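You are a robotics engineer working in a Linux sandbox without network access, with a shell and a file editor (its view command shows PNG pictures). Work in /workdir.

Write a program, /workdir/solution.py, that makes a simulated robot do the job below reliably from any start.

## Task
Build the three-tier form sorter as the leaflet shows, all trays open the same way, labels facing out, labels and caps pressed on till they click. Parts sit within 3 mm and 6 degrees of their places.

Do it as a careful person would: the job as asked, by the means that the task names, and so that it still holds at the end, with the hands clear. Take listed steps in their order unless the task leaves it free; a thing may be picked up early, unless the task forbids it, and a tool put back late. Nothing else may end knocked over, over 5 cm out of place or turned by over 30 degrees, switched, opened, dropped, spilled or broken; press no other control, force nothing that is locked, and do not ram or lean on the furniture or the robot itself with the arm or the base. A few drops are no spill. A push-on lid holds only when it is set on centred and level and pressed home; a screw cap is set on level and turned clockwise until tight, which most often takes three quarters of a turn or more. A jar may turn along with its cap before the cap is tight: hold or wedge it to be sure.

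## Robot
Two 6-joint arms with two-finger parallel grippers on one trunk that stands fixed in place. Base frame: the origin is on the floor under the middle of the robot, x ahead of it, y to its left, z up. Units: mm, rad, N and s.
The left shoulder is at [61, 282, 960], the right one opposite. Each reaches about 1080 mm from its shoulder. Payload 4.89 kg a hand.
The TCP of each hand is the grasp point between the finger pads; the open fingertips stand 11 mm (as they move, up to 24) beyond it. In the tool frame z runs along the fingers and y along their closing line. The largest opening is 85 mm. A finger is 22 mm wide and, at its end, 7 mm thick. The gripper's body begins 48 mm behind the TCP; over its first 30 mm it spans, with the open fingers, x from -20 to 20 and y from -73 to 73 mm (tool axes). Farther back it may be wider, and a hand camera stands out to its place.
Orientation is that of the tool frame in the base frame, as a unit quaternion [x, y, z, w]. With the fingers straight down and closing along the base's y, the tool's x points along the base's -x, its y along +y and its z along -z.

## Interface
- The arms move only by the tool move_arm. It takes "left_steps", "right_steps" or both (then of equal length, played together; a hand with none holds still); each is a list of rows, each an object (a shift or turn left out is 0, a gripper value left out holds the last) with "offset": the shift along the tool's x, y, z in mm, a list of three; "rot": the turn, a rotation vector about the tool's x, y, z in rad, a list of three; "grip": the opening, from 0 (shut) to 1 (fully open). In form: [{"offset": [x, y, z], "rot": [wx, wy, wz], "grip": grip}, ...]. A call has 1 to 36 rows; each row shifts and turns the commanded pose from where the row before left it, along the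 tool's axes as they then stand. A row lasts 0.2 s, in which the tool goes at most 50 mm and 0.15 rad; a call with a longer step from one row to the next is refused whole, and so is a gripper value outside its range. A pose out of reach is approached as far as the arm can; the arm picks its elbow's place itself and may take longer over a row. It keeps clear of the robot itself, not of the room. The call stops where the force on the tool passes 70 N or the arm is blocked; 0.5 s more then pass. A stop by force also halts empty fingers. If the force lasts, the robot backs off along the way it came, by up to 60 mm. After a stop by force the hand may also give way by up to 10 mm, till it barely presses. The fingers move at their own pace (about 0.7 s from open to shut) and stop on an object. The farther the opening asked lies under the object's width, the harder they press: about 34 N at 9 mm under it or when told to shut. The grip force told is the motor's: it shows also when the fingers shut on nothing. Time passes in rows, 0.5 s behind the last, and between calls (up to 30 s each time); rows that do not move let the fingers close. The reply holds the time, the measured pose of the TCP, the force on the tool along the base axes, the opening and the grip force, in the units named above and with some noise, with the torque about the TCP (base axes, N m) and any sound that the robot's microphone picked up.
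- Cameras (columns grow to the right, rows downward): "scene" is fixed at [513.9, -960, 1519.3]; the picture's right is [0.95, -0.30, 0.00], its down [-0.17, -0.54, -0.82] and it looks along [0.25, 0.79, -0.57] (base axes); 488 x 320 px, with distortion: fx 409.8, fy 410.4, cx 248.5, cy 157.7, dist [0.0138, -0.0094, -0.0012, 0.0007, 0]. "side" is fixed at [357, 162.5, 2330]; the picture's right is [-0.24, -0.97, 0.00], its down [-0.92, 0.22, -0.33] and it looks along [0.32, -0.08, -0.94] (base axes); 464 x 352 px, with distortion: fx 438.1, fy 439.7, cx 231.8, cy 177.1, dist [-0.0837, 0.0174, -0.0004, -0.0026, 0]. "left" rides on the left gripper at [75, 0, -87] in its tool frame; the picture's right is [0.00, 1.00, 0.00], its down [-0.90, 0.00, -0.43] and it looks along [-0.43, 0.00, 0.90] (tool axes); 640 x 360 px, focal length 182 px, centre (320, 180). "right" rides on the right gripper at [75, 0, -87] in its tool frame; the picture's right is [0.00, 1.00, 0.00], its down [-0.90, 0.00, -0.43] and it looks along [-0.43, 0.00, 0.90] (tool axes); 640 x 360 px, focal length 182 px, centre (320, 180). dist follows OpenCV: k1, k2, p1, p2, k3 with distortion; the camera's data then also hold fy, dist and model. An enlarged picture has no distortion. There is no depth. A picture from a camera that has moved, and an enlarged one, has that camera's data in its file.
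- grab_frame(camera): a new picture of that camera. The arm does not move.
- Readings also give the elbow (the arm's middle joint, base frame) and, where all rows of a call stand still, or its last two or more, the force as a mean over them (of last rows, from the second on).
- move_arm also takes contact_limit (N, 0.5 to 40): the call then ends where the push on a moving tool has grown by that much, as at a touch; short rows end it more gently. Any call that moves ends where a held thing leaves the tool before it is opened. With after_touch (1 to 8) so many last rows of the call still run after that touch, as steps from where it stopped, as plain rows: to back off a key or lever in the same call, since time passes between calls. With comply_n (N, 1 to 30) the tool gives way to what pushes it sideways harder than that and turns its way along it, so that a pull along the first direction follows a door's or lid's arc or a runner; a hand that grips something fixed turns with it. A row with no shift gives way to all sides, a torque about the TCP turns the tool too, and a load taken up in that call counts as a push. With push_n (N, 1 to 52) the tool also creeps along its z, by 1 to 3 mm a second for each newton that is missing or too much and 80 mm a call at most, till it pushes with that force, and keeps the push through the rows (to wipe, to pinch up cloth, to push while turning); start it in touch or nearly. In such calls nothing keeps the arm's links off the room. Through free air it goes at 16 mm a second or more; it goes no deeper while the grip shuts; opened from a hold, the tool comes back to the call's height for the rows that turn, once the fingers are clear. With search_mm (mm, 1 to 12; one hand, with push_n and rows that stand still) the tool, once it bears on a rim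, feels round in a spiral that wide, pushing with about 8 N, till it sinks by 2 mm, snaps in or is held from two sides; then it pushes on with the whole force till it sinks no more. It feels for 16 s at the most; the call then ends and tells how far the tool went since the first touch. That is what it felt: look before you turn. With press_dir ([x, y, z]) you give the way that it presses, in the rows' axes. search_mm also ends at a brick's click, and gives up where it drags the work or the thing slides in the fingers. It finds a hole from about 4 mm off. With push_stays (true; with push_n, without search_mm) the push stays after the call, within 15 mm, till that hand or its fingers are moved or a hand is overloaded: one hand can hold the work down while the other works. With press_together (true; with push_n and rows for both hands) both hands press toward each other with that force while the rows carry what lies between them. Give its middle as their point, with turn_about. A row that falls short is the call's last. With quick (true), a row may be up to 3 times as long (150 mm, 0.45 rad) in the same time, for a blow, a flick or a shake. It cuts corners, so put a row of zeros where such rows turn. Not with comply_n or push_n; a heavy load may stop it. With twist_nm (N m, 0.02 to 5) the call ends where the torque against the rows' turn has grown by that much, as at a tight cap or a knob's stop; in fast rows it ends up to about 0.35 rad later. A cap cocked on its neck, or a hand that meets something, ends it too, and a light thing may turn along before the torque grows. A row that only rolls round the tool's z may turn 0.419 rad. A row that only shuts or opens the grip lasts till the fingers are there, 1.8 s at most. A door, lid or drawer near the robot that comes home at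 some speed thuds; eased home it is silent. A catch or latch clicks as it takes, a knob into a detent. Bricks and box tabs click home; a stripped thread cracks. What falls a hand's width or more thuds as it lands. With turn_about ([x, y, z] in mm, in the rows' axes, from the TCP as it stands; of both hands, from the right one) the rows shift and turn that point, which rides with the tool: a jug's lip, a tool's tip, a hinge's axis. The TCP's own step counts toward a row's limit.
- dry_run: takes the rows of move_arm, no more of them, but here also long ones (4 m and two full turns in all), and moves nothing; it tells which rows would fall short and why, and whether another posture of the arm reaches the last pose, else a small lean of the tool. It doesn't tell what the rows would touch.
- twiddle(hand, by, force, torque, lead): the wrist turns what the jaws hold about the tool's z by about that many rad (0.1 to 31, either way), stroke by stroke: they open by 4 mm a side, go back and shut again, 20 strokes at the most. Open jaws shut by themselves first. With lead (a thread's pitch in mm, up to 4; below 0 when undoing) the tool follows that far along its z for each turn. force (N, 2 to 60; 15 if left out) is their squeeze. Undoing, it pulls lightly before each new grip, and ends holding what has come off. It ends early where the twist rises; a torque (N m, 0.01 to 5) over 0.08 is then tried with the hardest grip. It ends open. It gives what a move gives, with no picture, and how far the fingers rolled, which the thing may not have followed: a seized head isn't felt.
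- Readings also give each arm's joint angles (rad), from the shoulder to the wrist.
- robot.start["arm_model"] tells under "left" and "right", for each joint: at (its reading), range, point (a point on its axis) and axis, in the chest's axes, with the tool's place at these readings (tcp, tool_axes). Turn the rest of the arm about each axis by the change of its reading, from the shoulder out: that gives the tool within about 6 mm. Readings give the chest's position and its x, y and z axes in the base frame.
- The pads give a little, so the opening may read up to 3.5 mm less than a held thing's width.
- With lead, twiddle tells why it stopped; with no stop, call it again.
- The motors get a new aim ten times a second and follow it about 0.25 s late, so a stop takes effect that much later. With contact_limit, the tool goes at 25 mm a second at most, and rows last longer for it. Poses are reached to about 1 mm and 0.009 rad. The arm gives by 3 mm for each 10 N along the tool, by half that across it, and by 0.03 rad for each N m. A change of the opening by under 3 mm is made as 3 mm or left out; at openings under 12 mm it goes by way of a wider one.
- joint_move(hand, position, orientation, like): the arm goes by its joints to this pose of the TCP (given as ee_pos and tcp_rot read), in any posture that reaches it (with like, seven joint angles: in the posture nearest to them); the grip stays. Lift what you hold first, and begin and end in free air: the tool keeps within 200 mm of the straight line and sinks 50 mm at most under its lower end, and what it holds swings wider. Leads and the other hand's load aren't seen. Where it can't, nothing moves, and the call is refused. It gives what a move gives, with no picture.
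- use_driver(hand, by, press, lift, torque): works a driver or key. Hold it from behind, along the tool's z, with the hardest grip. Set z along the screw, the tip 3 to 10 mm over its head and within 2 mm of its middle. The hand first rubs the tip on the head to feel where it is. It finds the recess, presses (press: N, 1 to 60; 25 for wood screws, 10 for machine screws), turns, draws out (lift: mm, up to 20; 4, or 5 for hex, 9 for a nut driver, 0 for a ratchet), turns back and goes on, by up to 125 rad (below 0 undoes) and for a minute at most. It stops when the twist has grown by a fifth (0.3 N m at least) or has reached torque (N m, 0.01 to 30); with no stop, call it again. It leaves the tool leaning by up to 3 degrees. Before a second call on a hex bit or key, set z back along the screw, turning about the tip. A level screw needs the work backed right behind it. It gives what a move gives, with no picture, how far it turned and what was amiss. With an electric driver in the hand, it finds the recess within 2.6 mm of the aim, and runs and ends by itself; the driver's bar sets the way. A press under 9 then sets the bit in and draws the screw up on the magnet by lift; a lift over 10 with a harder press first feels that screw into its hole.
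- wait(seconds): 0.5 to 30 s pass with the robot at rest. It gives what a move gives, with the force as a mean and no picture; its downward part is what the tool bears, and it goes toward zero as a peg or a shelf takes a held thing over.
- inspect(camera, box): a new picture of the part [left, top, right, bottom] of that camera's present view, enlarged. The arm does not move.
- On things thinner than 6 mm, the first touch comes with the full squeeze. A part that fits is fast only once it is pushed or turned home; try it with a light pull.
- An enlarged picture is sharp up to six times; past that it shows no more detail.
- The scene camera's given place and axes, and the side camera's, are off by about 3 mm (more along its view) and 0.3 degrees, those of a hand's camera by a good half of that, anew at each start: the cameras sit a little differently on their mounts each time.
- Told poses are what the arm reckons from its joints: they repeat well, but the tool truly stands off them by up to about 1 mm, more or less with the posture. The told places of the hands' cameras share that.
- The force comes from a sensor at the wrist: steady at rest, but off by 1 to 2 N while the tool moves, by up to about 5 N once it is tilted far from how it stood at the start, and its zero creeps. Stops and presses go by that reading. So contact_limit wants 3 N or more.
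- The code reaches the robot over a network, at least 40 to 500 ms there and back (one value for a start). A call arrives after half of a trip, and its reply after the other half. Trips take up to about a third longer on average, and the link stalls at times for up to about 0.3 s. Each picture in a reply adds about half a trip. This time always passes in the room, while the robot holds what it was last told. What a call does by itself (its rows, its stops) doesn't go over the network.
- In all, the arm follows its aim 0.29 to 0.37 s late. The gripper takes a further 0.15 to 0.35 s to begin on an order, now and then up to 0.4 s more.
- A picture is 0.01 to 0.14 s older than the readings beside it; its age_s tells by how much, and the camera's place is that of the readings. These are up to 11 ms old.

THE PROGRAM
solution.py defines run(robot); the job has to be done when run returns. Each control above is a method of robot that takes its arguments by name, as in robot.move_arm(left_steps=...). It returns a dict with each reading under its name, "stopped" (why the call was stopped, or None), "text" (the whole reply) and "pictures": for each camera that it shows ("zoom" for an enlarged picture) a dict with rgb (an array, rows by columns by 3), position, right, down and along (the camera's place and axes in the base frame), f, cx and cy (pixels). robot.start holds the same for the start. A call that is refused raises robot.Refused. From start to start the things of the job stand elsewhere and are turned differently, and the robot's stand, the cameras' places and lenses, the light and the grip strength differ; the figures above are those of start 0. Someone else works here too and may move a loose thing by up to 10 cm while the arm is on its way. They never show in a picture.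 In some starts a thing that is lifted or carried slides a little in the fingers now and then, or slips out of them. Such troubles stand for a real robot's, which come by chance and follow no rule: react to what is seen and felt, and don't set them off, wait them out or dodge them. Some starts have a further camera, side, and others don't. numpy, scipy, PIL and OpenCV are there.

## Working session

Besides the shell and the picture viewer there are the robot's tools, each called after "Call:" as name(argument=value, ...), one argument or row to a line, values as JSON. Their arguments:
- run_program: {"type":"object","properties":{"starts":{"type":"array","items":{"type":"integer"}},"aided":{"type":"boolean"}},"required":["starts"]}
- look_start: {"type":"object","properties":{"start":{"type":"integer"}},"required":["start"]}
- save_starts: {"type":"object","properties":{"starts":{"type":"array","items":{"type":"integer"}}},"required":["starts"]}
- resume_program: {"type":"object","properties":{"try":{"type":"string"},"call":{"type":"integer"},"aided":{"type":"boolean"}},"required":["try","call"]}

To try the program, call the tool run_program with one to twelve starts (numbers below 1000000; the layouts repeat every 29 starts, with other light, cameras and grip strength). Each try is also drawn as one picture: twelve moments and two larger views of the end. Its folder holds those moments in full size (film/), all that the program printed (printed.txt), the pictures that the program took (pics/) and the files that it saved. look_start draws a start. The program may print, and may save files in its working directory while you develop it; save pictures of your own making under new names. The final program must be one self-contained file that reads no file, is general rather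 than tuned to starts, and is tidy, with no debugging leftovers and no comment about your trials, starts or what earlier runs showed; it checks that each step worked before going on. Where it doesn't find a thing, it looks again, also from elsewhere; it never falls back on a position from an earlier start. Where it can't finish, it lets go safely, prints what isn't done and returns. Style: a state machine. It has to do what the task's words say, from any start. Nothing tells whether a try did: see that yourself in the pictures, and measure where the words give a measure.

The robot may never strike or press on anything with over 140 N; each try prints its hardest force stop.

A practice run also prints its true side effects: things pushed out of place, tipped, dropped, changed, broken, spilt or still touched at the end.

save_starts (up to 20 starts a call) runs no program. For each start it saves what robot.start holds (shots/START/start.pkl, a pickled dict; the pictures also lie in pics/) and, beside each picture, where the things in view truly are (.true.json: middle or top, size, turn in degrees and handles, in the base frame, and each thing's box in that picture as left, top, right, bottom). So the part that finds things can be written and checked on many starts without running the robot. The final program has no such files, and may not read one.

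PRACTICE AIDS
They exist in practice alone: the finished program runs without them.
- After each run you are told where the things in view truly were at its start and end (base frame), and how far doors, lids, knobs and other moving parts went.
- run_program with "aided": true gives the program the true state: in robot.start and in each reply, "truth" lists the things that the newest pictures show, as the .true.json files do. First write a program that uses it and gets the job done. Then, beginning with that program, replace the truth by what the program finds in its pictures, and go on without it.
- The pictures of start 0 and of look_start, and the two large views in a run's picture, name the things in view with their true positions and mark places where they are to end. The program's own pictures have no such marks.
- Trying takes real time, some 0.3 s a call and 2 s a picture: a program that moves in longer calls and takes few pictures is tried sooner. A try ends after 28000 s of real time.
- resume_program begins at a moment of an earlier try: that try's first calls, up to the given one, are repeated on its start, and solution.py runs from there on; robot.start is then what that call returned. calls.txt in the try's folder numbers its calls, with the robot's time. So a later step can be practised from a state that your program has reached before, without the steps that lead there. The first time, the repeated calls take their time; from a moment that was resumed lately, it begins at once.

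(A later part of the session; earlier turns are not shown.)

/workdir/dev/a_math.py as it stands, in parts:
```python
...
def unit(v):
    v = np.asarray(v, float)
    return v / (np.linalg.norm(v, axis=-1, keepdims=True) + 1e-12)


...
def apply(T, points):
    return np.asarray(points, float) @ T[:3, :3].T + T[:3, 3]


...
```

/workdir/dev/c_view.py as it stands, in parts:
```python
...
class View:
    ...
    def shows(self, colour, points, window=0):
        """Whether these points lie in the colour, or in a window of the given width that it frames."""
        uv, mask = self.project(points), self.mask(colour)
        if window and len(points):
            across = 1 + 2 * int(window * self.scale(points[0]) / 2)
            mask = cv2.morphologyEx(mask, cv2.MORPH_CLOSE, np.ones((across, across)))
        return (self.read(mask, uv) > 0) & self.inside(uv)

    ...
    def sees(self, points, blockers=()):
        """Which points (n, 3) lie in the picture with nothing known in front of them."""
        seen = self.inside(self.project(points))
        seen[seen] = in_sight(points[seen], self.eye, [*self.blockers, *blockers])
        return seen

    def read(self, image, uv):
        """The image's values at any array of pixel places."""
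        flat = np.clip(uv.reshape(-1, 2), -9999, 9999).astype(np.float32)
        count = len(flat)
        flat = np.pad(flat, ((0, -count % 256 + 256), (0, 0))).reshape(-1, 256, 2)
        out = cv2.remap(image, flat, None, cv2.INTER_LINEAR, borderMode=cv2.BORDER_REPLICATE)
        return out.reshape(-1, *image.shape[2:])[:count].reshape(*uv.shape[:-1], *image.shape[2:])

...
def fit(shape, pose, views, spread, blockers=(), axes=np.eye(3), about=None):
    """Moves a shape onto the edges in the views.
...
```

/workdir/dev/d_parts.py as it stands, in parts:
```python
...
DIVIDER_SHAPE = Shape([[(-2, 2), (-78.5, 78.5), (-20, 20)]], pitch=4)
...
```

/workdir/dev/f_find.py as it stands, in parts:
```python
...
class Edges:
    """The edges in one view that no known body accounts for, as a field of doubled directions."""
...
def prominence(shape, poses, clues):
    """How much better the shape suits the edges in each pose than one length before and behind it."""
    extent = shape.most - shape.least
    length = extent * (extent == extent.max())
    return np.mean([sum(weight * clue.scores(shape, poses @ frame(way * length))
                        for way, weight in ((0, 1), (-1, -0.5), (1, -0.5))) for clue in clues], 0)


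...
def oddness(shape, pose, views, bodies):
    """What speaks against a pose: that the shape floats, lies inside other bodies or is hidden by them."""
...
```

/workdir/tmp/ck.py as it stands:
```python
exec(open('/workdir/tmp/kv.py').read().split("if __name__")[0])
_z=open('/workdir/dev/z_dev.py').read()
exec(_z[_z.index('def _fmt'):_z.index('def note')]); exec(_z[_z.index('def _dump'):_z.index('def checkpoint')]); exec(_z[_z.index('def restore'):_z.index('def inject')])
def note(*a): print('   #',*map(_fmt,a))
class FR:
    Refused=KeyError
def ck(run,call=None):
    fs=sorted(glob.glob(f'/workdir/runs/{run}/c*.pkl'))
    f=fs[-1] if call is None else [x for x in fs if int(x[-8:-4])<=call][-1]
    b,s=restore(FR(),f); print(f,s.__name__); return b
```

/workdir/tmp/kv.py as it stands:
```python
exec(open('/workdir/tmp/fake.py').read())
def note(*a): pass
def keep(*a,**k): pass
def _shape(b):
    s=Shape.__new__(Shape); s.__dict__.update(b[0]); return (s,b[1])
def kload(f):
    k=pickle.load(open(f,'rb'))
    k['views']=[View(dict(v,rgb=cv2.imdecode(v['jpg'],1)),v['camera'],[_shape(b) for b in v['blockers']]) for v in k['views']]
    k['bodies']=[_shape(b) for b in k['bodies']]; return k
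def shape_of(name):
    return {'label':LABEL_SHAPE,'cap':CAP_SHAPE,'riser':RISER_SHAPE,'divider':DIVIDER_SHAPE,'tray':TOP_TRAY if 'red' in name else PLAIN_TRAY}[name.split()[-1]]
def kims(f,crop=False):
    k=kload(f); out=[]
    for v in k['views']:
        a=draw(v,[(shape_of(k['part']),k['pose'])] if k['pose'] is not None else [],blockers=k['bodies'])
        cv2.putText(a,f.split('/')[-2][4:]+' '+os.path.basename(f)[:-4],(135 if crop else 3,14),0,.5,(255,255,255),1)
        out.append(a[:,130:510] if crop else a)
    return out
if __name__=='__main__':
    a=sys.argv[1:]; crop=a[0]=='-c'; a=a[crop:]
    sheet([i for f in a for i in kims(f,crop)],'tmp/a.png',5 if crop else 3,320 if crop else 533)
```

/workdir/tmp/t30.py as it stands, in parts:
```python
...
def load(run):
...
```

View /workdir/tmp/a.png

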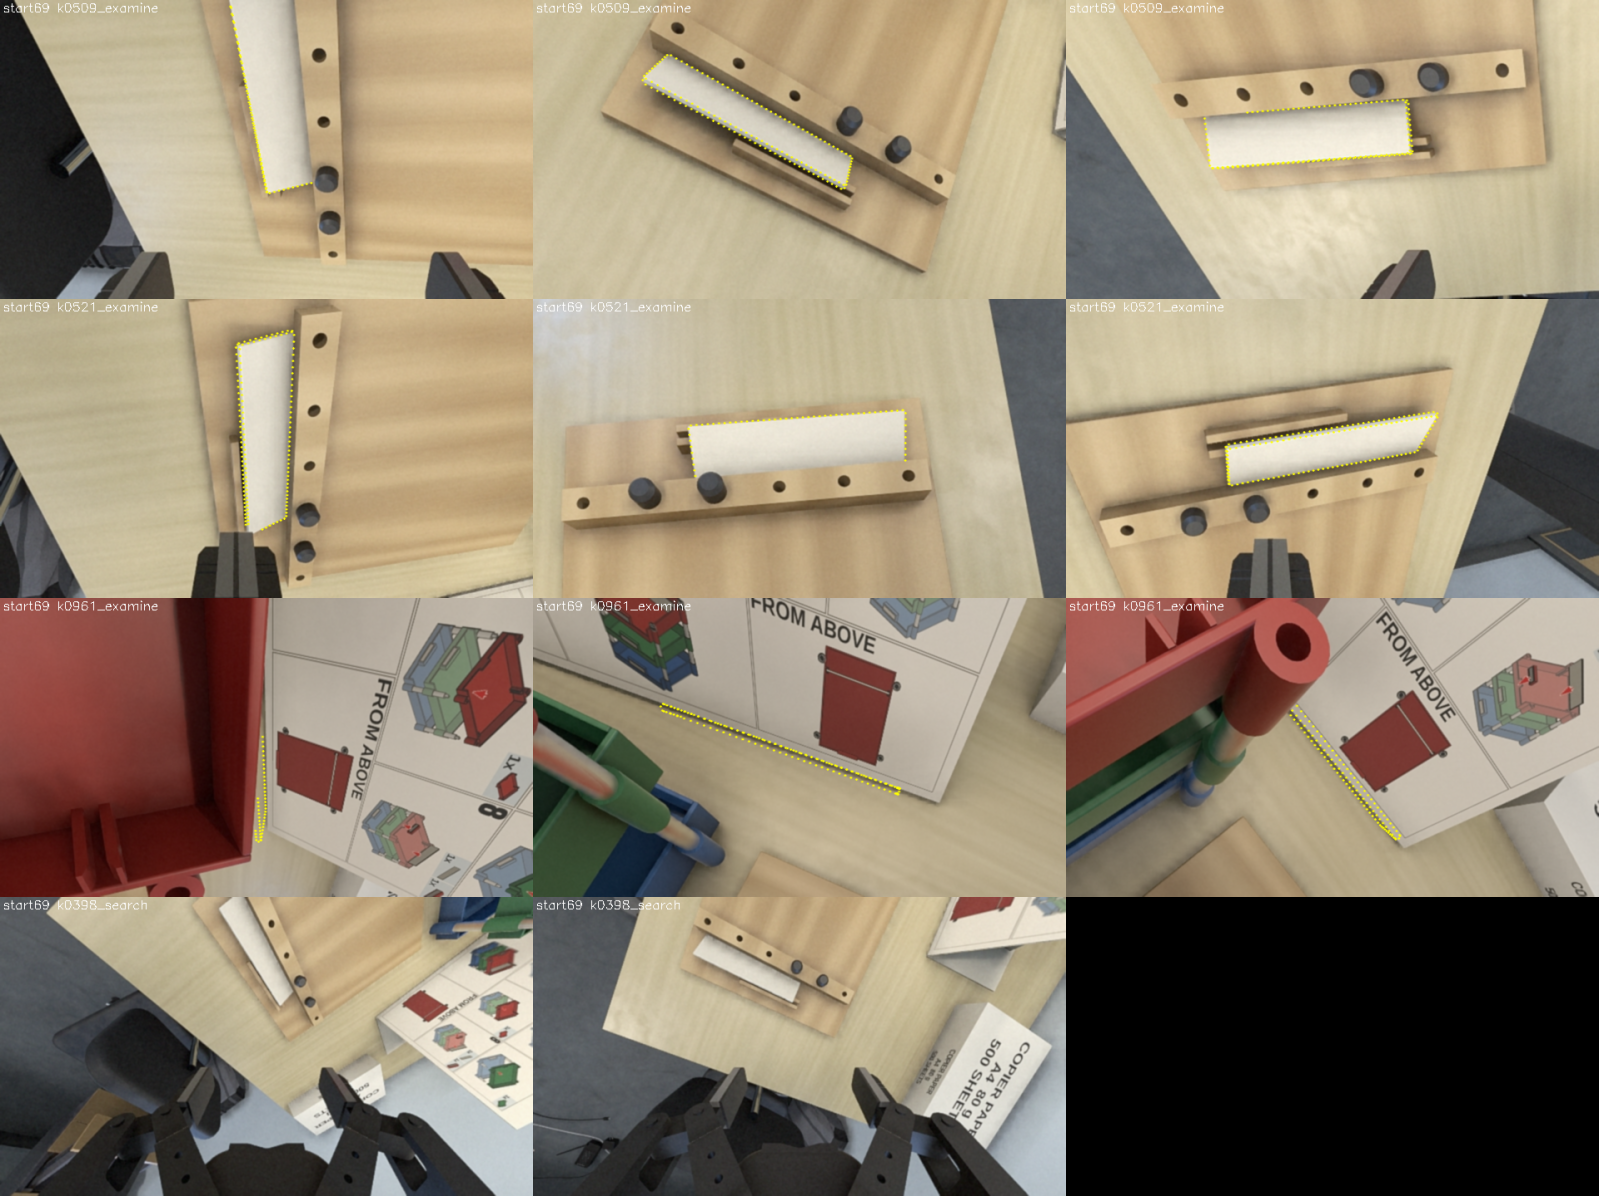

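```bash
cd /workdir && grep -n "    def \|^def \|^[A-Z_, ]* = " dev/i_plan.py; sed -n '/def hand_costs/,/def spare/p' dev/i_plan.py | head -60; sed -n '/def fishing/,/def meeting/p' dev/i_plan.py | head -90; grep -h "stock divider" runs/0{29,31}*/log.txt | awk '{print $(NF-2)}' | sort | head -4 | xargs; grep -h -A3 " drag " runs/031_start69/log.txt | cut -c1-150 | head -8
```

```text
6:SPARE = 7
7:HEADROOM = 58.0
8:SLIDE = 18.0
9:REGRIP = 3.0
10:STAGES = [(740, 300), (740, -280), (620, 300), (620, 60), (620, -250)]
11:TOOL_AXES = np.array([turn(turn(Z * heading)[:, 0] * tilt) @ turn(Z * roll) @ DOWN
17:def raised(poses, by):
28:    def __init__(self, bench, arms):
32:    def other(self, arm):
35:    def link_gaps(self, arm, q, bodies):
41:    def reach_costs(self, arm, tools, bodies):
56:    def hand_costs(self, tools, widths, bodies, spare, margin):
71:    def hold_costs(self, kind, pose, holds, widths, bodies, spare=SPARE, margin=1.2):
82:    def first_costs(self, part, pose, spare):
90:    def stages(self, part, rests):
101:    def plan(self, part, goal, fall=0.0):
127:    def fishing(self, part):
147:    def meeting(self, giver, goal):
160:            R = axes_from(-Z, giver.kinematics.side * Y) @ axes_from(
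172:    def dragging(self, part):
188:    def placing(self, arm, places):
198:    def laying(self, arm, like):
204:    def spare(self, tool, width, bodies, most):
211:    def gaps(self, arm, tools, balls):
233:    def legs(self, arm, A, B):
246:    def route(self, arm, goal, opening=None):
270:    def laden_ways(self, arm, start, goal):
272:        def hazard(a, b):
285:    def ways(self, arm, start, goal):
287:        def over(pose, level, back):
303:    def vantage(self, arm, point, distance, merit, bodies):
328:    def pressing(self, point, bodies):
330:        R = np.array([turn(Z * heading) @ turn(X * tilt) @ DOWN for heading in np.arange(24) * np.pi / 12
    def hand_costs(self, tools, widths, bodies, spare, margin):
        """How cramped, steep and hard to watch each hold is, whichever arm takes it."""
        gaps = np.full(len(tools), -9.0)
        for width in np.unique(widths):
            balls = grip_balls(int(width), spare)
            near = np.flatnonzero((widths == width) & (tools[:, 2, 2] < -0.2))
            lowest = (tools[near, 2, :3] @ balls[:, :3].T - balls[:, 3]).min(1) + tools[near, 2, 3]
            near = near[lowest > TABLE_HEIGHT + margin]
            if len(near):
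                gaps[near] = clearance(placed(tools[near], balls[:, :3]), balls[:, 3], bodies, 10.0)
        tilt = np.arccos(np.clip(-tools[:, 2, 2], -1, 1))
        sight = np.arccos(np.clip(-tools[:, 2, :3] @ unit((-75, 0, 100)), -1, 1))
        costs = 2.5 * np.exp(-np.maximum(gaps, 0) / 2.5) + 0.8 * tilt ** 2 + (sight - 0.55) ** 2
        return np.where(gaps > margin, costs, np.inf)

    def hold_costs(self, kind, pose, holds, widths, bodies, spare=SPARE, margin=1.2):
        """The cost (arm, hold) of holding a part that lies so, and the tool's pose for each."""
        tools = ((pose @ kind.turns)[:, None] @ holds).reshape(-1, 4, 4)
        hand = self.hand_costs(tools, np.tile(np.rint(widths), len(kind.turns)), bodies, spare, margin)
        costs, able = np.full((len(self.arms), len(tools)), np.inf), np.isfinite(hand)
        if able.any():
            for row, arm in zip(costs, self.arms):
                row[able] = hand[able] + self.reach_costs(arm, tools[able], bodies)
        costs = costs.reshape(len(self.arms), len(kind.turns), len(holds))
        return costs.min(1), pose @ kind.turns[costs.argmin(1)] @ holds

    def first_costs(self, part, pose, spare):
        """The cost (arm, hold) of each way to pick a part up, and the tool's pose for each."""
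        kind = part.kind
        costs, picks = self.hold_costs(kind, pose, kind.holds, kind.widths, self.bench.obstacles(part), spare)
        for miss in self.misses:
            costs += 3 * (np.abs(picks - miss) < frame((6, 6, 6), 0.15) + 0.01).all((2, 3))
        return costs + kind.costs, picks

    def stages(self, part, rests):
        """Poses in which the part may be laid down to be taken anew; one that rolls, well off the edge."""
        spots, found = self.bench.clearings(part), []
        if part.shape.round and self.bench.inland(spots).any():
            spots = spots[self.bench.inland(spots)]
        nearest = {np.hypot(spots[:, 0] - x, 0.5 * (spots[:, 1] - y)).argmin() for x, y in STAGES if len(spots)}
        for spot in spots[sorted(nearest)]:
            found += [flat_frame(*spot, yaw) @ rest for rest in rests
                      for yaw in yaw_of(self.bench.table) + np.arange(12) * np.pi / 6]
        return found

    def plan(self, part, goal, fall=0.0):
        """The first move of the cheapest way to bring a part to its goal, or None.

        Where the direct way is poor, the part may be laid down and taken anew, several times over.
        It may then be let go so far above the surface as the fall says.
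        """
        kind, bodies = part.kind, self.bench.obstacles(part)
        first, picks = self.first_costs(part, part.pose, SPARE)
        last = to_go = self.hold_costs(kind, goal, kind.holds, kind.widths, bodies)[0]
        rests = [shifted(rest, fall * Z) for rest in kind.rests]
        stages = self.stages(part, rests) if (first + last).min() > 7 and part.shape.size < 100 else []
        if stages:
            costs = np.array([self.hold_costs(kind, stage, kind.holds, kind.widths, bodies)[0]
                              + 0.5 * ~self.bench.inland(stage[:3, 3]) for stage in stages])
            for _ in range(3):
    def fishing(self, part):
        """A rough move that only takes a part out into the open, or None.

        The fingers shut on it as it lies, so it may turn between them.
        """
        kind, middle, moves = part.kind, part.pose[:3, 3], []
        if part in self.bench.caps:
            options = [(frame(middle + Z), 17, 0.0)]
        else:
            options = [(frame(middle, turn(Z * skew) @ part.pose[:3, :3]), SPARE + round(35 * abs(skew)),
                        6 * abs(skew)) for skew in (0, -0.25, 0.25, -0.5, 0.5)]
        for pose, spare, penalty in options:
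            costs, picks = self.first_costs(part, pose, spare)
            a, h = np.unravel_index((costs + kind.costs).argmin(), costs.shape)
            if np.isfinite(costs[a, h]):
                moves.append(Move(self.arms[a], picks[a, h], inverse(pose) @ picks[a, h], kind.widths[h],
                                  spare, costs[a, h] + penalty, None, False))
        note("fishing", part.name, *[move.risk for move in moves])
        return min(moves, key=lambda move: move.risk, default=None)

    def meeting(self, giver, goal):
0.81 0.91 0.91 0.92
 509 == drag t=972 cpu=158
 509 drag right <766.8 -288.6 784.6 x[-1.  0.  0.] z[ 0.    0.2  -0.98]> [-1.0 0.0 0.0]
 515 == choose t=994 cpu=158
 515 == examine t=994 cpu=158
 521 at home divider [-3.0 -4.1 -0.5] 0.15 266
--
 842 == drag t=1657 cpu=301
 842 drag right <766.8 -288.4 784.7 x[-1.  0.  0.] z[ 0.    0.2  -0.98]> [-1.0 0.0 0.0]
```

```bash
cd /workdir && cat dev/e_kinds.py
```

```text
# ------------------------------------------- how each kind may be held and laid

def pinches(shape, middle, closing, ahead, angles, reaches, slides):
    """Tool poses in a part's frame, with the width held and a cost for a poor hold.

    The fingers close along one axis through the middle and point along `ahead`, turned about
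    that axis by the angles. Their tips pass the middle by a reach and stand aside by a slide.
    """
    middle, closing = np.array(middle, float), unit(closing)
    run = np.arange(0, 43, 0.1)
    half = run[np.argmax(shape.distance(middle + run[:, None] * closing) > -1e-6)]
    pad = np.array([(x, 0, -z) for x in range(-10, 11, 2) for z in range(1, 36, 2)], float)
    pad[:, 2] += finger_tip(2 * half)
    balls = hand_balls(round(2 * half + 6))
    found = []
    for angle, reach, slide in itertools.product(angles, reaches, slides):
        R = axes_from(turn(closing * math.radians(angle)) @ ahead, closing)
        pose = frame(middle + R @ (slide, 0, reach - finger_tip(2 * half)), R)
        touched = pad[shape.distance(apply(pose, pad + (half - 0.25) * Y)) < 0]
        free = (shape.distance(apply(pose, balls[:, :3])) - balls[:, 3]).min()
        if len(touched) >= 6 and free > 1.5:
            spread = np.linalg.norm(touched - touched.mean(0), axis=1).mean()
            x, _, z = touched.mean(0)
            cost = 3.5 / spread + 3 / min(11 - abs(x), finger_tip(2 * half) - z) + 0.01 * abs(slide)
            found += [(pose, 2 * half, cost), (pose @ frame(R=turn(Z * np.pi)), 2 * half, cost)]
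    return found


class Kind:
    """What like parts share: the shape, the turns that leave it as it was, and the holds.

    A part may be laid down in one of its rests; after a fall it may also stand on a perch.
    The entry tells how far above its seat it first meets its mate.
    """

    def __init__(self, shape, turns, holds, rests, entry, perches=()):
        self.shape, self.entry = shape, entry
        self.turns = np.array([frame(R=R) for R in turns])
        self.holds, self.widths, self.costs = (np.array(column) for column in zip(*holds))
        turned = shape.distance(shape.points @ rests[0].T * (-1, -1, 1) @ rests[0])
        self.period = np.pi if turned.max() < 0.5 else 2 * np.pi
        self.rests, self.perches = ([frame(Z * -(shape.points @ R[2]).min(), R) for R in each]
                                    for each in (rests, perches))


def make_kinds():
    spins = [turn(Z * angle) for angle in np.radians(np.arange(0, 360, 20))]
    flips = [np.eye(3), turn(X * np.pi), turn(Y * np.pi), turn(Z * np.pi)]
    circle, side = np.arange(0, 360, 11.25), turn(Y * np.pi / 2)
    kinds = {}
    for name, shape in (("tray", PLAIN_TRAY), ("top tray", TOP_TRAY)):
        holds = [hold for y in (-81.5, 81.5) for hold in pinches(
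            shape, (0, y, 20), Y, -Z, range(-40, 41, 10), (5, 9), (-16, 0, 16))]
        kinds[name] = Kind(shape, flips[:1], holds, flips[:1], 14)
    holds = [hold for z in (0, 9) for hold in pinches(
        RISER_SHAPE, (0, 0, z), Y, -Z, (0, 15, 30, 40, 45, 50, 60, 75, 90), (0, 4, 9, 14), (-5, -3.5, 0, 3.5, 5))]
    holds += pinches(RISER_SHAPE, (0, 0, 0), Z, X, (0,), (2.5, 4.5), (-6, 0, 6))
    kinds["riser"] = Kind(RISER_SHAPE, spins + [R @ flips[1] for R in spins], holds, [side], 14, flips[:1])
    holds = pinches(CAP_SHAPE, (0, 0, -1), Y, -Z, circle[:17], (1.5, 4, 6.5), (-7, -3.5, 0, 3.5, 7))
    holds += pinches(CAP_SHAPE, (0, 0, -4), Z, X, (0,), (4, 7), (-4, 0, 4))
    kinds["cap"] = Kind(CAP_SHAPE, spins, holds, [side], 8, flips[:2])
    holds = pinches(LABEL_SHAPE, (0, 0, 0), Y, -Z, circle, (-2.2, 0.5, 3.2, 7), (-8, -3, 0, 3, 8))
    for y in (-14, 0, 14):
        holds += pinches(LABEL_SHAPE, (0, y, 0), X, -Z, circle, (1, 6), (0,))
        holds += pinches(LABEL_SHAPE, (0, y, 0), Z, X, circle, (-1, 3), (-8, 0, 8))
    kinds["label"] = Kind(LABEL_SHAPE, flips[:1], holds, [flips[0], side, side.T], 10)
    holds = [hold for y in (0, 25, 50) for hold in pinches(
        DIVIDER_SHAPE, (0, y, 10), X, -Z, range(-50, 51, 10), (8, 14), (0,))]
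    for y in (30, 55):
        holds += pinches(DIVIDER_SHAPE, (0, y, 0), Z, X, range(-45, 46, 15), (0.6, 4, 9), (0,))
    kinds["divider"] = Kind(DIVIDER_SHAPE, flips, holds, [flips[0], side], 33)
    return kinds


class Part:
    """One thing of the kit.

    Its pose is None till it is sighted, and rough till it is sure. A doubtful part has been looked
    at, but it is not clear which way round it lies. A stray one has left the place where it was
    packed. Its homes are the poses in which a hole or a slot would hold it, and its seat is set
    once it is built in.
    """

    def __init__(self, name, kind, colour):
        self.name, self.kind, self.colour = name, kind, colour
        self.shape = kind.shape
        self.pose = self.seat = None
        self.sure = self.doubtful = self.stray = self.laid_out = self.clicked = False
        self.last_seen, self.homes = None, {}

    def lose(self):
        self.pose, self.sure = None, False

    def offsets(self, goal):
        """How each of its points stands off its place at the goal, were it turned the nearest way."""
        poses = goal @ self.kind.turns
        nearest = poses[np.einsum("nij,ij->n", poses[:, :3, :3], self.pose[:3, :3]).argmax()]
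        points = self.shape.points * (Z if self.shape.round else 1)
        return apply(self.pose, points) - apply(nearest, points)
```

```bash
cd /workdir && sed -n '/def meeting/,/def gaps/p' dev/i_plan.py; sed -n '/def pressing/,$p' dev/i_plan.py; sed -n '/^def raised/,/def hand_costs/p' dev/i_plan.py
```

```text
    def meeting(self, giver, goal):
        """How the other hand may take the giver's load over in the air: the giver's pose and a Move."""
        part, taker = giver.load, self.other(giver)
        kind, bodies = part.kind, self.bench.obstacles(part)
        last = self.hold_costs(kind, goal, kind.holds, kind.widths, bodies)[0][self.arms.index(taker)]
        theirs, mine = hand_balls(round(giver.opening) + 10), hand_balls(30)
        best = (np.inf,)
        for h, flip in itertools.product(np.flatnonzero(np.isfinite(last)), kind.turns):
            hold = flip @ kind.holds[h]
            apart = np.linalg.norm(apply(hold, mine[:, :3])[:, None] - apply(giver.hold, theirs[:, :3]), axis=2)
            spread = angle_between(hold[:3, 2], giver.hold[:3, 2])
            if (apart - mine[:, 3:] - theirs[:, 3]).min() < 10 or spread < 1.1:
                continue
            R = axes_from(-Z, giver.kinematics.side * Y) @ axes_from(
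                hold[:3, 2] + giver.hold[:3, 2], hold[:3, 2] - giver.hold[:3, 2]).T
            for back in (60, 140):
                pose = frame(self.bench.trays[0].pose[:3, 3] + (-back, 0, 270), R)
                cost = last[h] + kind.costs[h] + sum(self.reach_costs(arm, (pose @ grasp)[None], bodies)[0]
                                                     for arm, grasp in ((giver, giver.hold), (taker, hold)))
                if cost < best[0]:
                    best = cost, pose @ giver.hold, Move(taker, pose @ hold, hold, kind.widths[h], 26, cost, goal, True)
        if not np.isfinite(best[0]):
            raise Setback(f"no way is found to hand the {part.name} over")
        return best[1:]

    def dragging(self, part):
        """How shut fingertips may bear on a cornered part and draw it out: arm, pose and way; or None."""
        bodies, middle = self.bench.obstacles(part), apply(part.pose, part.shape.middle)
        ways = np.array([turn(Z * angle)[:, 0] for angle in np.arange(16) * np.pi / 8])
        walls = [body for body in bodies if body[1] is not self.bench.table]
        room = sum(clearance((middle + step * ways + height * Z)[:, None], 0.0, walls, 12 + height)
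                   for step in (8, 16, 30) for height in (0, 20, 100))
        way = ways[room.argmax()]
        for lead in (0, 4, 8):
            column = middle + np.arange(40, -1, -0.5)[:, None] * Z
            top = column[np.argmax(part.shape.distance(apply(inverse(part.pose), column)) < 0)]
            found = self.pressing(top + lead * way, bodies)
            if found is not None:
                return (*found, way)
        return None

    def placing(self, arm, places):
        """The best of these places for the arm's load, turned as suits the hold; or None."""
        part, k = arm.load, self.arms.index(arm)
        bodies, best = self.bench.obstacles(part), (np.inf, None)
        for place in places:
            costs, tools = self.hold_costs(part.kind, place, arm.hold[None], [arm.opening], bodies, margin=-0.5)
            if costs[k, 0] < best[0]:
                best = costs[k, 0], tools[k, 0] @ inverse(arm.hold)
        return best[1]

    def laying(self, arm, like):
        """A pose in the open for the arm's load, leaning as in the pose given; or None."""
        balls = arm.hand_balls()
        lowest = (apply(like @ arm.hold, balls[:, :3])[:, 2] - balls[:, 3]).min()
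        return self.placing(arm, self.stages(arm.load, [frame(Z * (like[2, 3] - lowest + 1), like[:3, :3])]))

    def spare(self, tool, width, bodies, most):
        """How much wider than a part the fingers can stand at this pose."""
        spares = [spare for spare in (36, 24, 16, 11, SPARE) if spare <= most]
        gaps = [clearance(placed(tool[None], balls[:, :3]), balls[:, 3], bodies, 3.0)[0]
                for balls in (grip_balls(round(width), spare) for spare in spares)]
        return next(spare for spare, gap in zip(spares, gaps) if gap >= gaps[-1] - 0.1)

    def gaps(self, arm, tools, balls):
    def pressing(self, point, bodies):
        """The arm and the pose with which shut fingertips best bear on a point from above, or None."""
        R = np.array([turn(Z * heading) @ turn(X * tilt) @ DOWN for heading in np.arange(24) * np.pi / 12
                      for tilt in (0, -0.2, 0.2, -0.35, 0.35, -0.5, 0.5, -0.65, 0.65, -0.8, 0.8)])
        tips = np.column_stack([np.zeros(len(R)), -6 * np.sign(R[:, 2, 1].round(3)), np.full(len(R), finger_tip(0))])
        tools, balls = np.tile(np.eye(4), (len(R), 1, 1)), hand_balls(0)
        tools[:, :3, :3], tools[:, :3, 3] = R, point - np.einsum("nij,nj->ni", R, tips)
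        gaps = clearance(placed(tools, balls[:, :3]), balls[:, 3], bodies, 12.0)
        cramp = np.where(gaps > 1.5, 2 - gaps / 6, np.inf) + 3 * (1 - R[:, 2, 2] ** 2)
        costs = np.array([cramp + self.reach_costs(arm, tools, bodies) + np.linalg.norm(arm.pose[:3, 3] - point) / 800
                          + 0.1 * np.abs(arm.kinematics.solve(tools)[0] - arm.kinematics.solve(arm.pose)[0]).max(1)
                          for arm in self.arms])
        a, k = np.unravel_index(costs.argmin(), costs.shape)
        return (self.arms[a], tools[k]) if np.isfinite(costs[a, k]) else None
def raised(poses, by):
    """Tool poses drawn back upward within the plane of their finger pads."""
    closing = poses[..., :3, 1]
    poses = poses.copy()
    poses[..., :3, 3] += by * unit(Z - closing * closing[..., 2:])
    return poses


class Planner:
    """Chooses holds, routes and places to look from."""

    def __init__(self, bench, arms):
        self.bench, self.arms = bench, arms
        self.misses = []

    def other(self, arm):
        return self.arms[1 - self.arms.index(arm)]

    def link_gaps(self, arm, q, bodies):
        """The least gap of the arm's links to the bodies, with more leeway for all but the backdrop."""
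        links, radii = arm.link_balls(q)
        work = [body for body in bodies if all(body is not each for each in self.bench.backdrop)]
        return np.minimum(clearance(links, radii + 7, work, 30.0), clearance(links, radii, self.bench.backdrop, 30.0))

    def reach_costs(self, arm, tools, bodies):
        """How awkward each tool pose is for the arm; infinite where it can't stand or rise."""
        q, room = arm.posture(tools)
        room = np.minimum(room, arm.posture(frame(Z * HEADROOM) @ tools)[1])
        costs = np.where(room > 0.04, 2 * np.exp(-np.maximum(room, 0) / 0.12), np.inf)
        able = np.isfinite(costs)
        if able.any():
            body = hand_balls(30)[hand_balls(30)[:, 3] > 14]
            above = np.hstack([placed(tools[able], body[:, :3]) + share * HEADROOM * Z for share in (0.5, 1)])
            gap = np.minimum(self.link_gaps(arm, q[able], bodies),
                             3 * clearance(above, np.tile(body[:, 3], 2) + 2, bodies, 10.0))
            across = np.maximum(-arm.kinematics.side * tools[able, 1, 3], 0) / 250
            costs[able] += np.where(gap > 0, 0.5 - gap / 60 + 1.5 * np.exp(-np.abs(gap) / 3) + across, np.inf)
        return costs

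    def hand_costs(self, tools, widths, bodies, spare, margin):
```

```bash
cd /workdir && cat > tmp/t48.py <<'E'
# divider features at stored poses
exec(open('/workdir/tmp/ck.py').read())
for f in sorted(glob.glob('runs/02[2-9]_start*/k*_examine.pkl')+glob.glob('runs/03*_start*/k*_examine.pkl')):
    k=pickle.load(open(f,'rb'))
    if k['part']!='divider' or k['pose'] is None or np.allclose(k['pose'][:3,:3],np.eye(3)): continue
    k=kload(f); P=k['pose']; sh=DIVIDER_SHAPE; V=k['views']; B=k['bodies']
    if len(V)<3: continue
    cl=[Edges(v,P[:3,3],sh.size,B) for v in V]
    pts=apply(P,.75*sh.points)
    pale=[(abs(unit(v.eye-P[:3,3])@P[:3,0]),v.shows('pale',pts[v.sees(pts,B)]).mean()) for v in V]
    print(f[5:-12],P[:3,3].round(),f"nz {abs(P[2,0]):.1f} share {fit(sh,P,V,(1,1,1,.01,.01,.01),B).share:.2f} prom {prominence(sh,P[None],cl)[0]:.2f} odd {oddness(sh,P,V,B):.2f}",' '.join(f'{a:.1f}:{b:.1f}' for a,b in pale))
E
python3 tmp/t48.py 2>/dev/null
```

```text
022_start17/k0301 [621.  58. 760.] nz 0.0 share 0.88 prom 0.70 odd 0.00 0.4:0.4 0.1:0.3 0.2:0.3
025_start28/k0310 [669. -84. 744.] nz 1.0 share 0.85 prom 0.71 odd 0.00 0.8:1.0 0.8:1.0 0.9:1.0
025_start28/k0329 [680. -77. 745.] nz 1.0 share 0.77 prom 0.67 odd 0.00 0.8:1.0 0.8:1.0 0.8:1.0
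027_start47/k0348 [ 830. -414.  770.] nz 0.0 share 0.34 prom 0.07 odd 0.01 0.2:0.0 0.6:0.0 0.4:0.0
027_start47/k0373 [ 809. -421.  768.] nz 0.0 share 0.28 prom 0.08 odd 0.00 0.0:0.0 0.5:0.0 0.5:0.0
027_start47/k0461 [763. 626. 726.] nz 0.5 share 0.75 prom 0.66 odd 0.10 0.1:0.0 0.0:0.0 0.0:0.0 0.0:0.0
027_start47/k0507 [ 831. -414.  770.] nz 0.0 share 0.27 prom 0.07 odd 0.11 0.2:0.0 0.6:0.0 0.4:0.0
027_start47/k0589 [720. 625. 728.] nz 0.5 share 0.80 prom 0.69 odd 0.07 0.1:0.0 0.0:0.0 0.0:0.0 0.0:0.0
027_start47/k0620 [ 811. -421.  768.] nz 0.0 share 0.36 prom 0.08 odd 0.00 0.2:0.0 0.6:0.0 0.2:0.0
027_start47/k0660 [ 801. -416.  770.] nz 0.0 share 0.31 prom 0.07 odd 0.11 0.2:0.0 0.6:0.0 0.4:0.0
027_start47/k0685 [ 801. -414.  770.] nz 0.0 share 0.36 prom 0.08 odd 0.01 0.0:0.0 0.5:0.0 0.5:0.0
027_start47/k0778 [717. 613. 746.] nz 0.5 share 0.55 prom 0.79 odd 0.07 0.0:0.0 0.1:0.0 0.0:0.0 0.0:0.0
027_start47/k0860 [716. 607. 756.] nz 0.5 share 0.66 prom 0.65 odd 0.08 0.0:0.0 0.1:0.0 0.0:0.0 0.1:0.0
027_start47/k0875 [732. 627. 724.] nz 0.5 share 0.64 prom 0.56 odd 0.10 0.1:0.0 0.2:0.1 0.0:0.0
027_start47/k0949 [1067.  178.  742.] nz 1.0 share 0.51 prom 0.49 odd 0.00 0.8:0.3 0.8:0.4 0.8:0.5 0.8:0.4 0.8:0.4
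029_start51/k0344 [675.  73. 760.] nz 0.0 share 0.93 prom 0.68 odd 0.00 0.4:0.7 0.1:0.2 0.4:0.2
029_start54/k0296 [ 765. -216.  776.] nz 0.0 share 0.89 prom 0.63 odd 0.00 0.0:0.9 0.5:0.2 0.4:0.1
029_start57/k0309 [673. -81. 743.] nz 1.0 share 0.75 prom 0.66 odd 0.01 0.9:1.0 0.8:1.0 0.9:1.0
031_start63/k0382 [ 792. -255.  758.] nz 1.0 share 0.71 prom 0.69 odd 0.00 0.8:1.0 0.9:1.0 0.8:1.0
031_start64/k0499 [ 898. -311.  750.] nz 1.0 share 0.97 prom 0.75 odd 0.00 0.8:1.0 0.8:1.0 0.8:1.0
031_start64/k0518 [ 895. -311.  750.] nz 1.0 share 0.98 prom 0.77 odd 0.00 0.8:1.0 0.8:1.0 0.8:1.0
031_start65/k0421 [ 837. -340.  758.] nz 1.0 share 0.79 prom 0.74 odd 0.00 0.7:1.0 0.9:1.0 0.8:1.0
031_start66/k0427 [ 829. -287.  750.] nz 1.0 share 0.98 prom 0.73 odd 0.00 0.9:1.0 0.8:1.0 0.8:1.0
031_start69/k0411 [ 809. -309.  767.] nz 0.0 share 0.19 prom 0.07 odd 0.00 0.2:0.2 0.6:0.1 0.4:0.6
031_start69/k0428 [ 812. -311.  767.] nz 0.0 share 0.18 prom 0.10 odd 0.00 0.3:0.0 0.6:0.4 0.2:0.0
031_start69/k0476 [ 784. -298.  771.] nz 0.0 share 0.22 prom 0.10 odd 0.12 0.2:0.8 0.6:0.5 0.4:1.0
031_start69/k0509 [ 767. -290.  758.] nz 0.9 share 0.95 prom 0.29 odd 0.00 0.9:1.0 0.5:1.0 0.8:1.0
031_start69/k0521 [ 767. -290.  758.] nz 0.9 share 0.84 prom 0.31 odd 0.00 0.7:1.0 1.0:0.9 0.6:1.0
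031_start69/k0592 [878. 748. 724.] nz 0.5 share 0.86 prom 0.74 odd 0.05 0.0:0.0 0.0:0.0 0.0:0.0
031_start69/k0842 [ 767. -289.  758.] nz 0.9 share 0.81 prom 0.34 odd 0.00 0.5:0.9 0.9:0.7 0.8:0.9
031_start69/k0853 [ 767. -289.  758.] nz 0.9 share 0.85 prom 0.31 odd 0.00 0.7:1.0 1.0:1.0 0.6:1.0
031_start69/k0961 [991.  16. 780.] nz 0.5 share 0.70 prom 0.48 odd 0.10 0.1:0.0 0.0:0.0 0.1:0.2
031_start69/k0982 [991.  16. 780.] nz 0.5 share 0.34 prom 0.42 odd 0.10 0.1:0.1 0.3:0.0 0.0:0.3
031_start69/k1005 [1009.  -15.  761.] nz 0.4 share 0.62 prom 0.65 odd 0.00 0.0:0.1 0.3:0.8 0.3:0.7
031_start69/k1024 [1009.  -14.  761.] nz 0.4 share 0.41 prom 0.44 odd 0.00 0.2:0.1 0.0:0.0 0.2:0.0
031_start69/k1053 [1003.  -17.  758.] nz 0.7 share 0.48 prom 0.66 odd 0.03 0.0:0.0 0.2:0.0 0.0:0.1
031_start69/k1074 [1003.   -6.  760.] nz 0.6 share 0.53 prom 0.52 odd 0.03 0.0:0.0 0.4:0.0 0.1:0.0
031_start69/k1093 [1003.   -6.  760.] nz 0.6 share 0.42 prom 0.48 odd 0.03 0.0:0.0 0.4:0.0 0.2:0.0
031_start69/k1109 [997.  21. 759.] nz 0.7 share 0.59 prom 0.50 odd 0.04 0.0:0.0 0.0:0.5 0.4:0.0
031_start69/k1127 [997.  21. 759.] nz 0.7 share 0.32 prom 0.26 odd 0.04 0.1:0.0 0.5:0.0 0.2:0.0
031_start69/k1150 [1003.   -5.  761.] nz 0.6 share 0.60 prom 0.57 odd 0.09 0.0:0.0 0.3:0.0 0.0:0.4
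```

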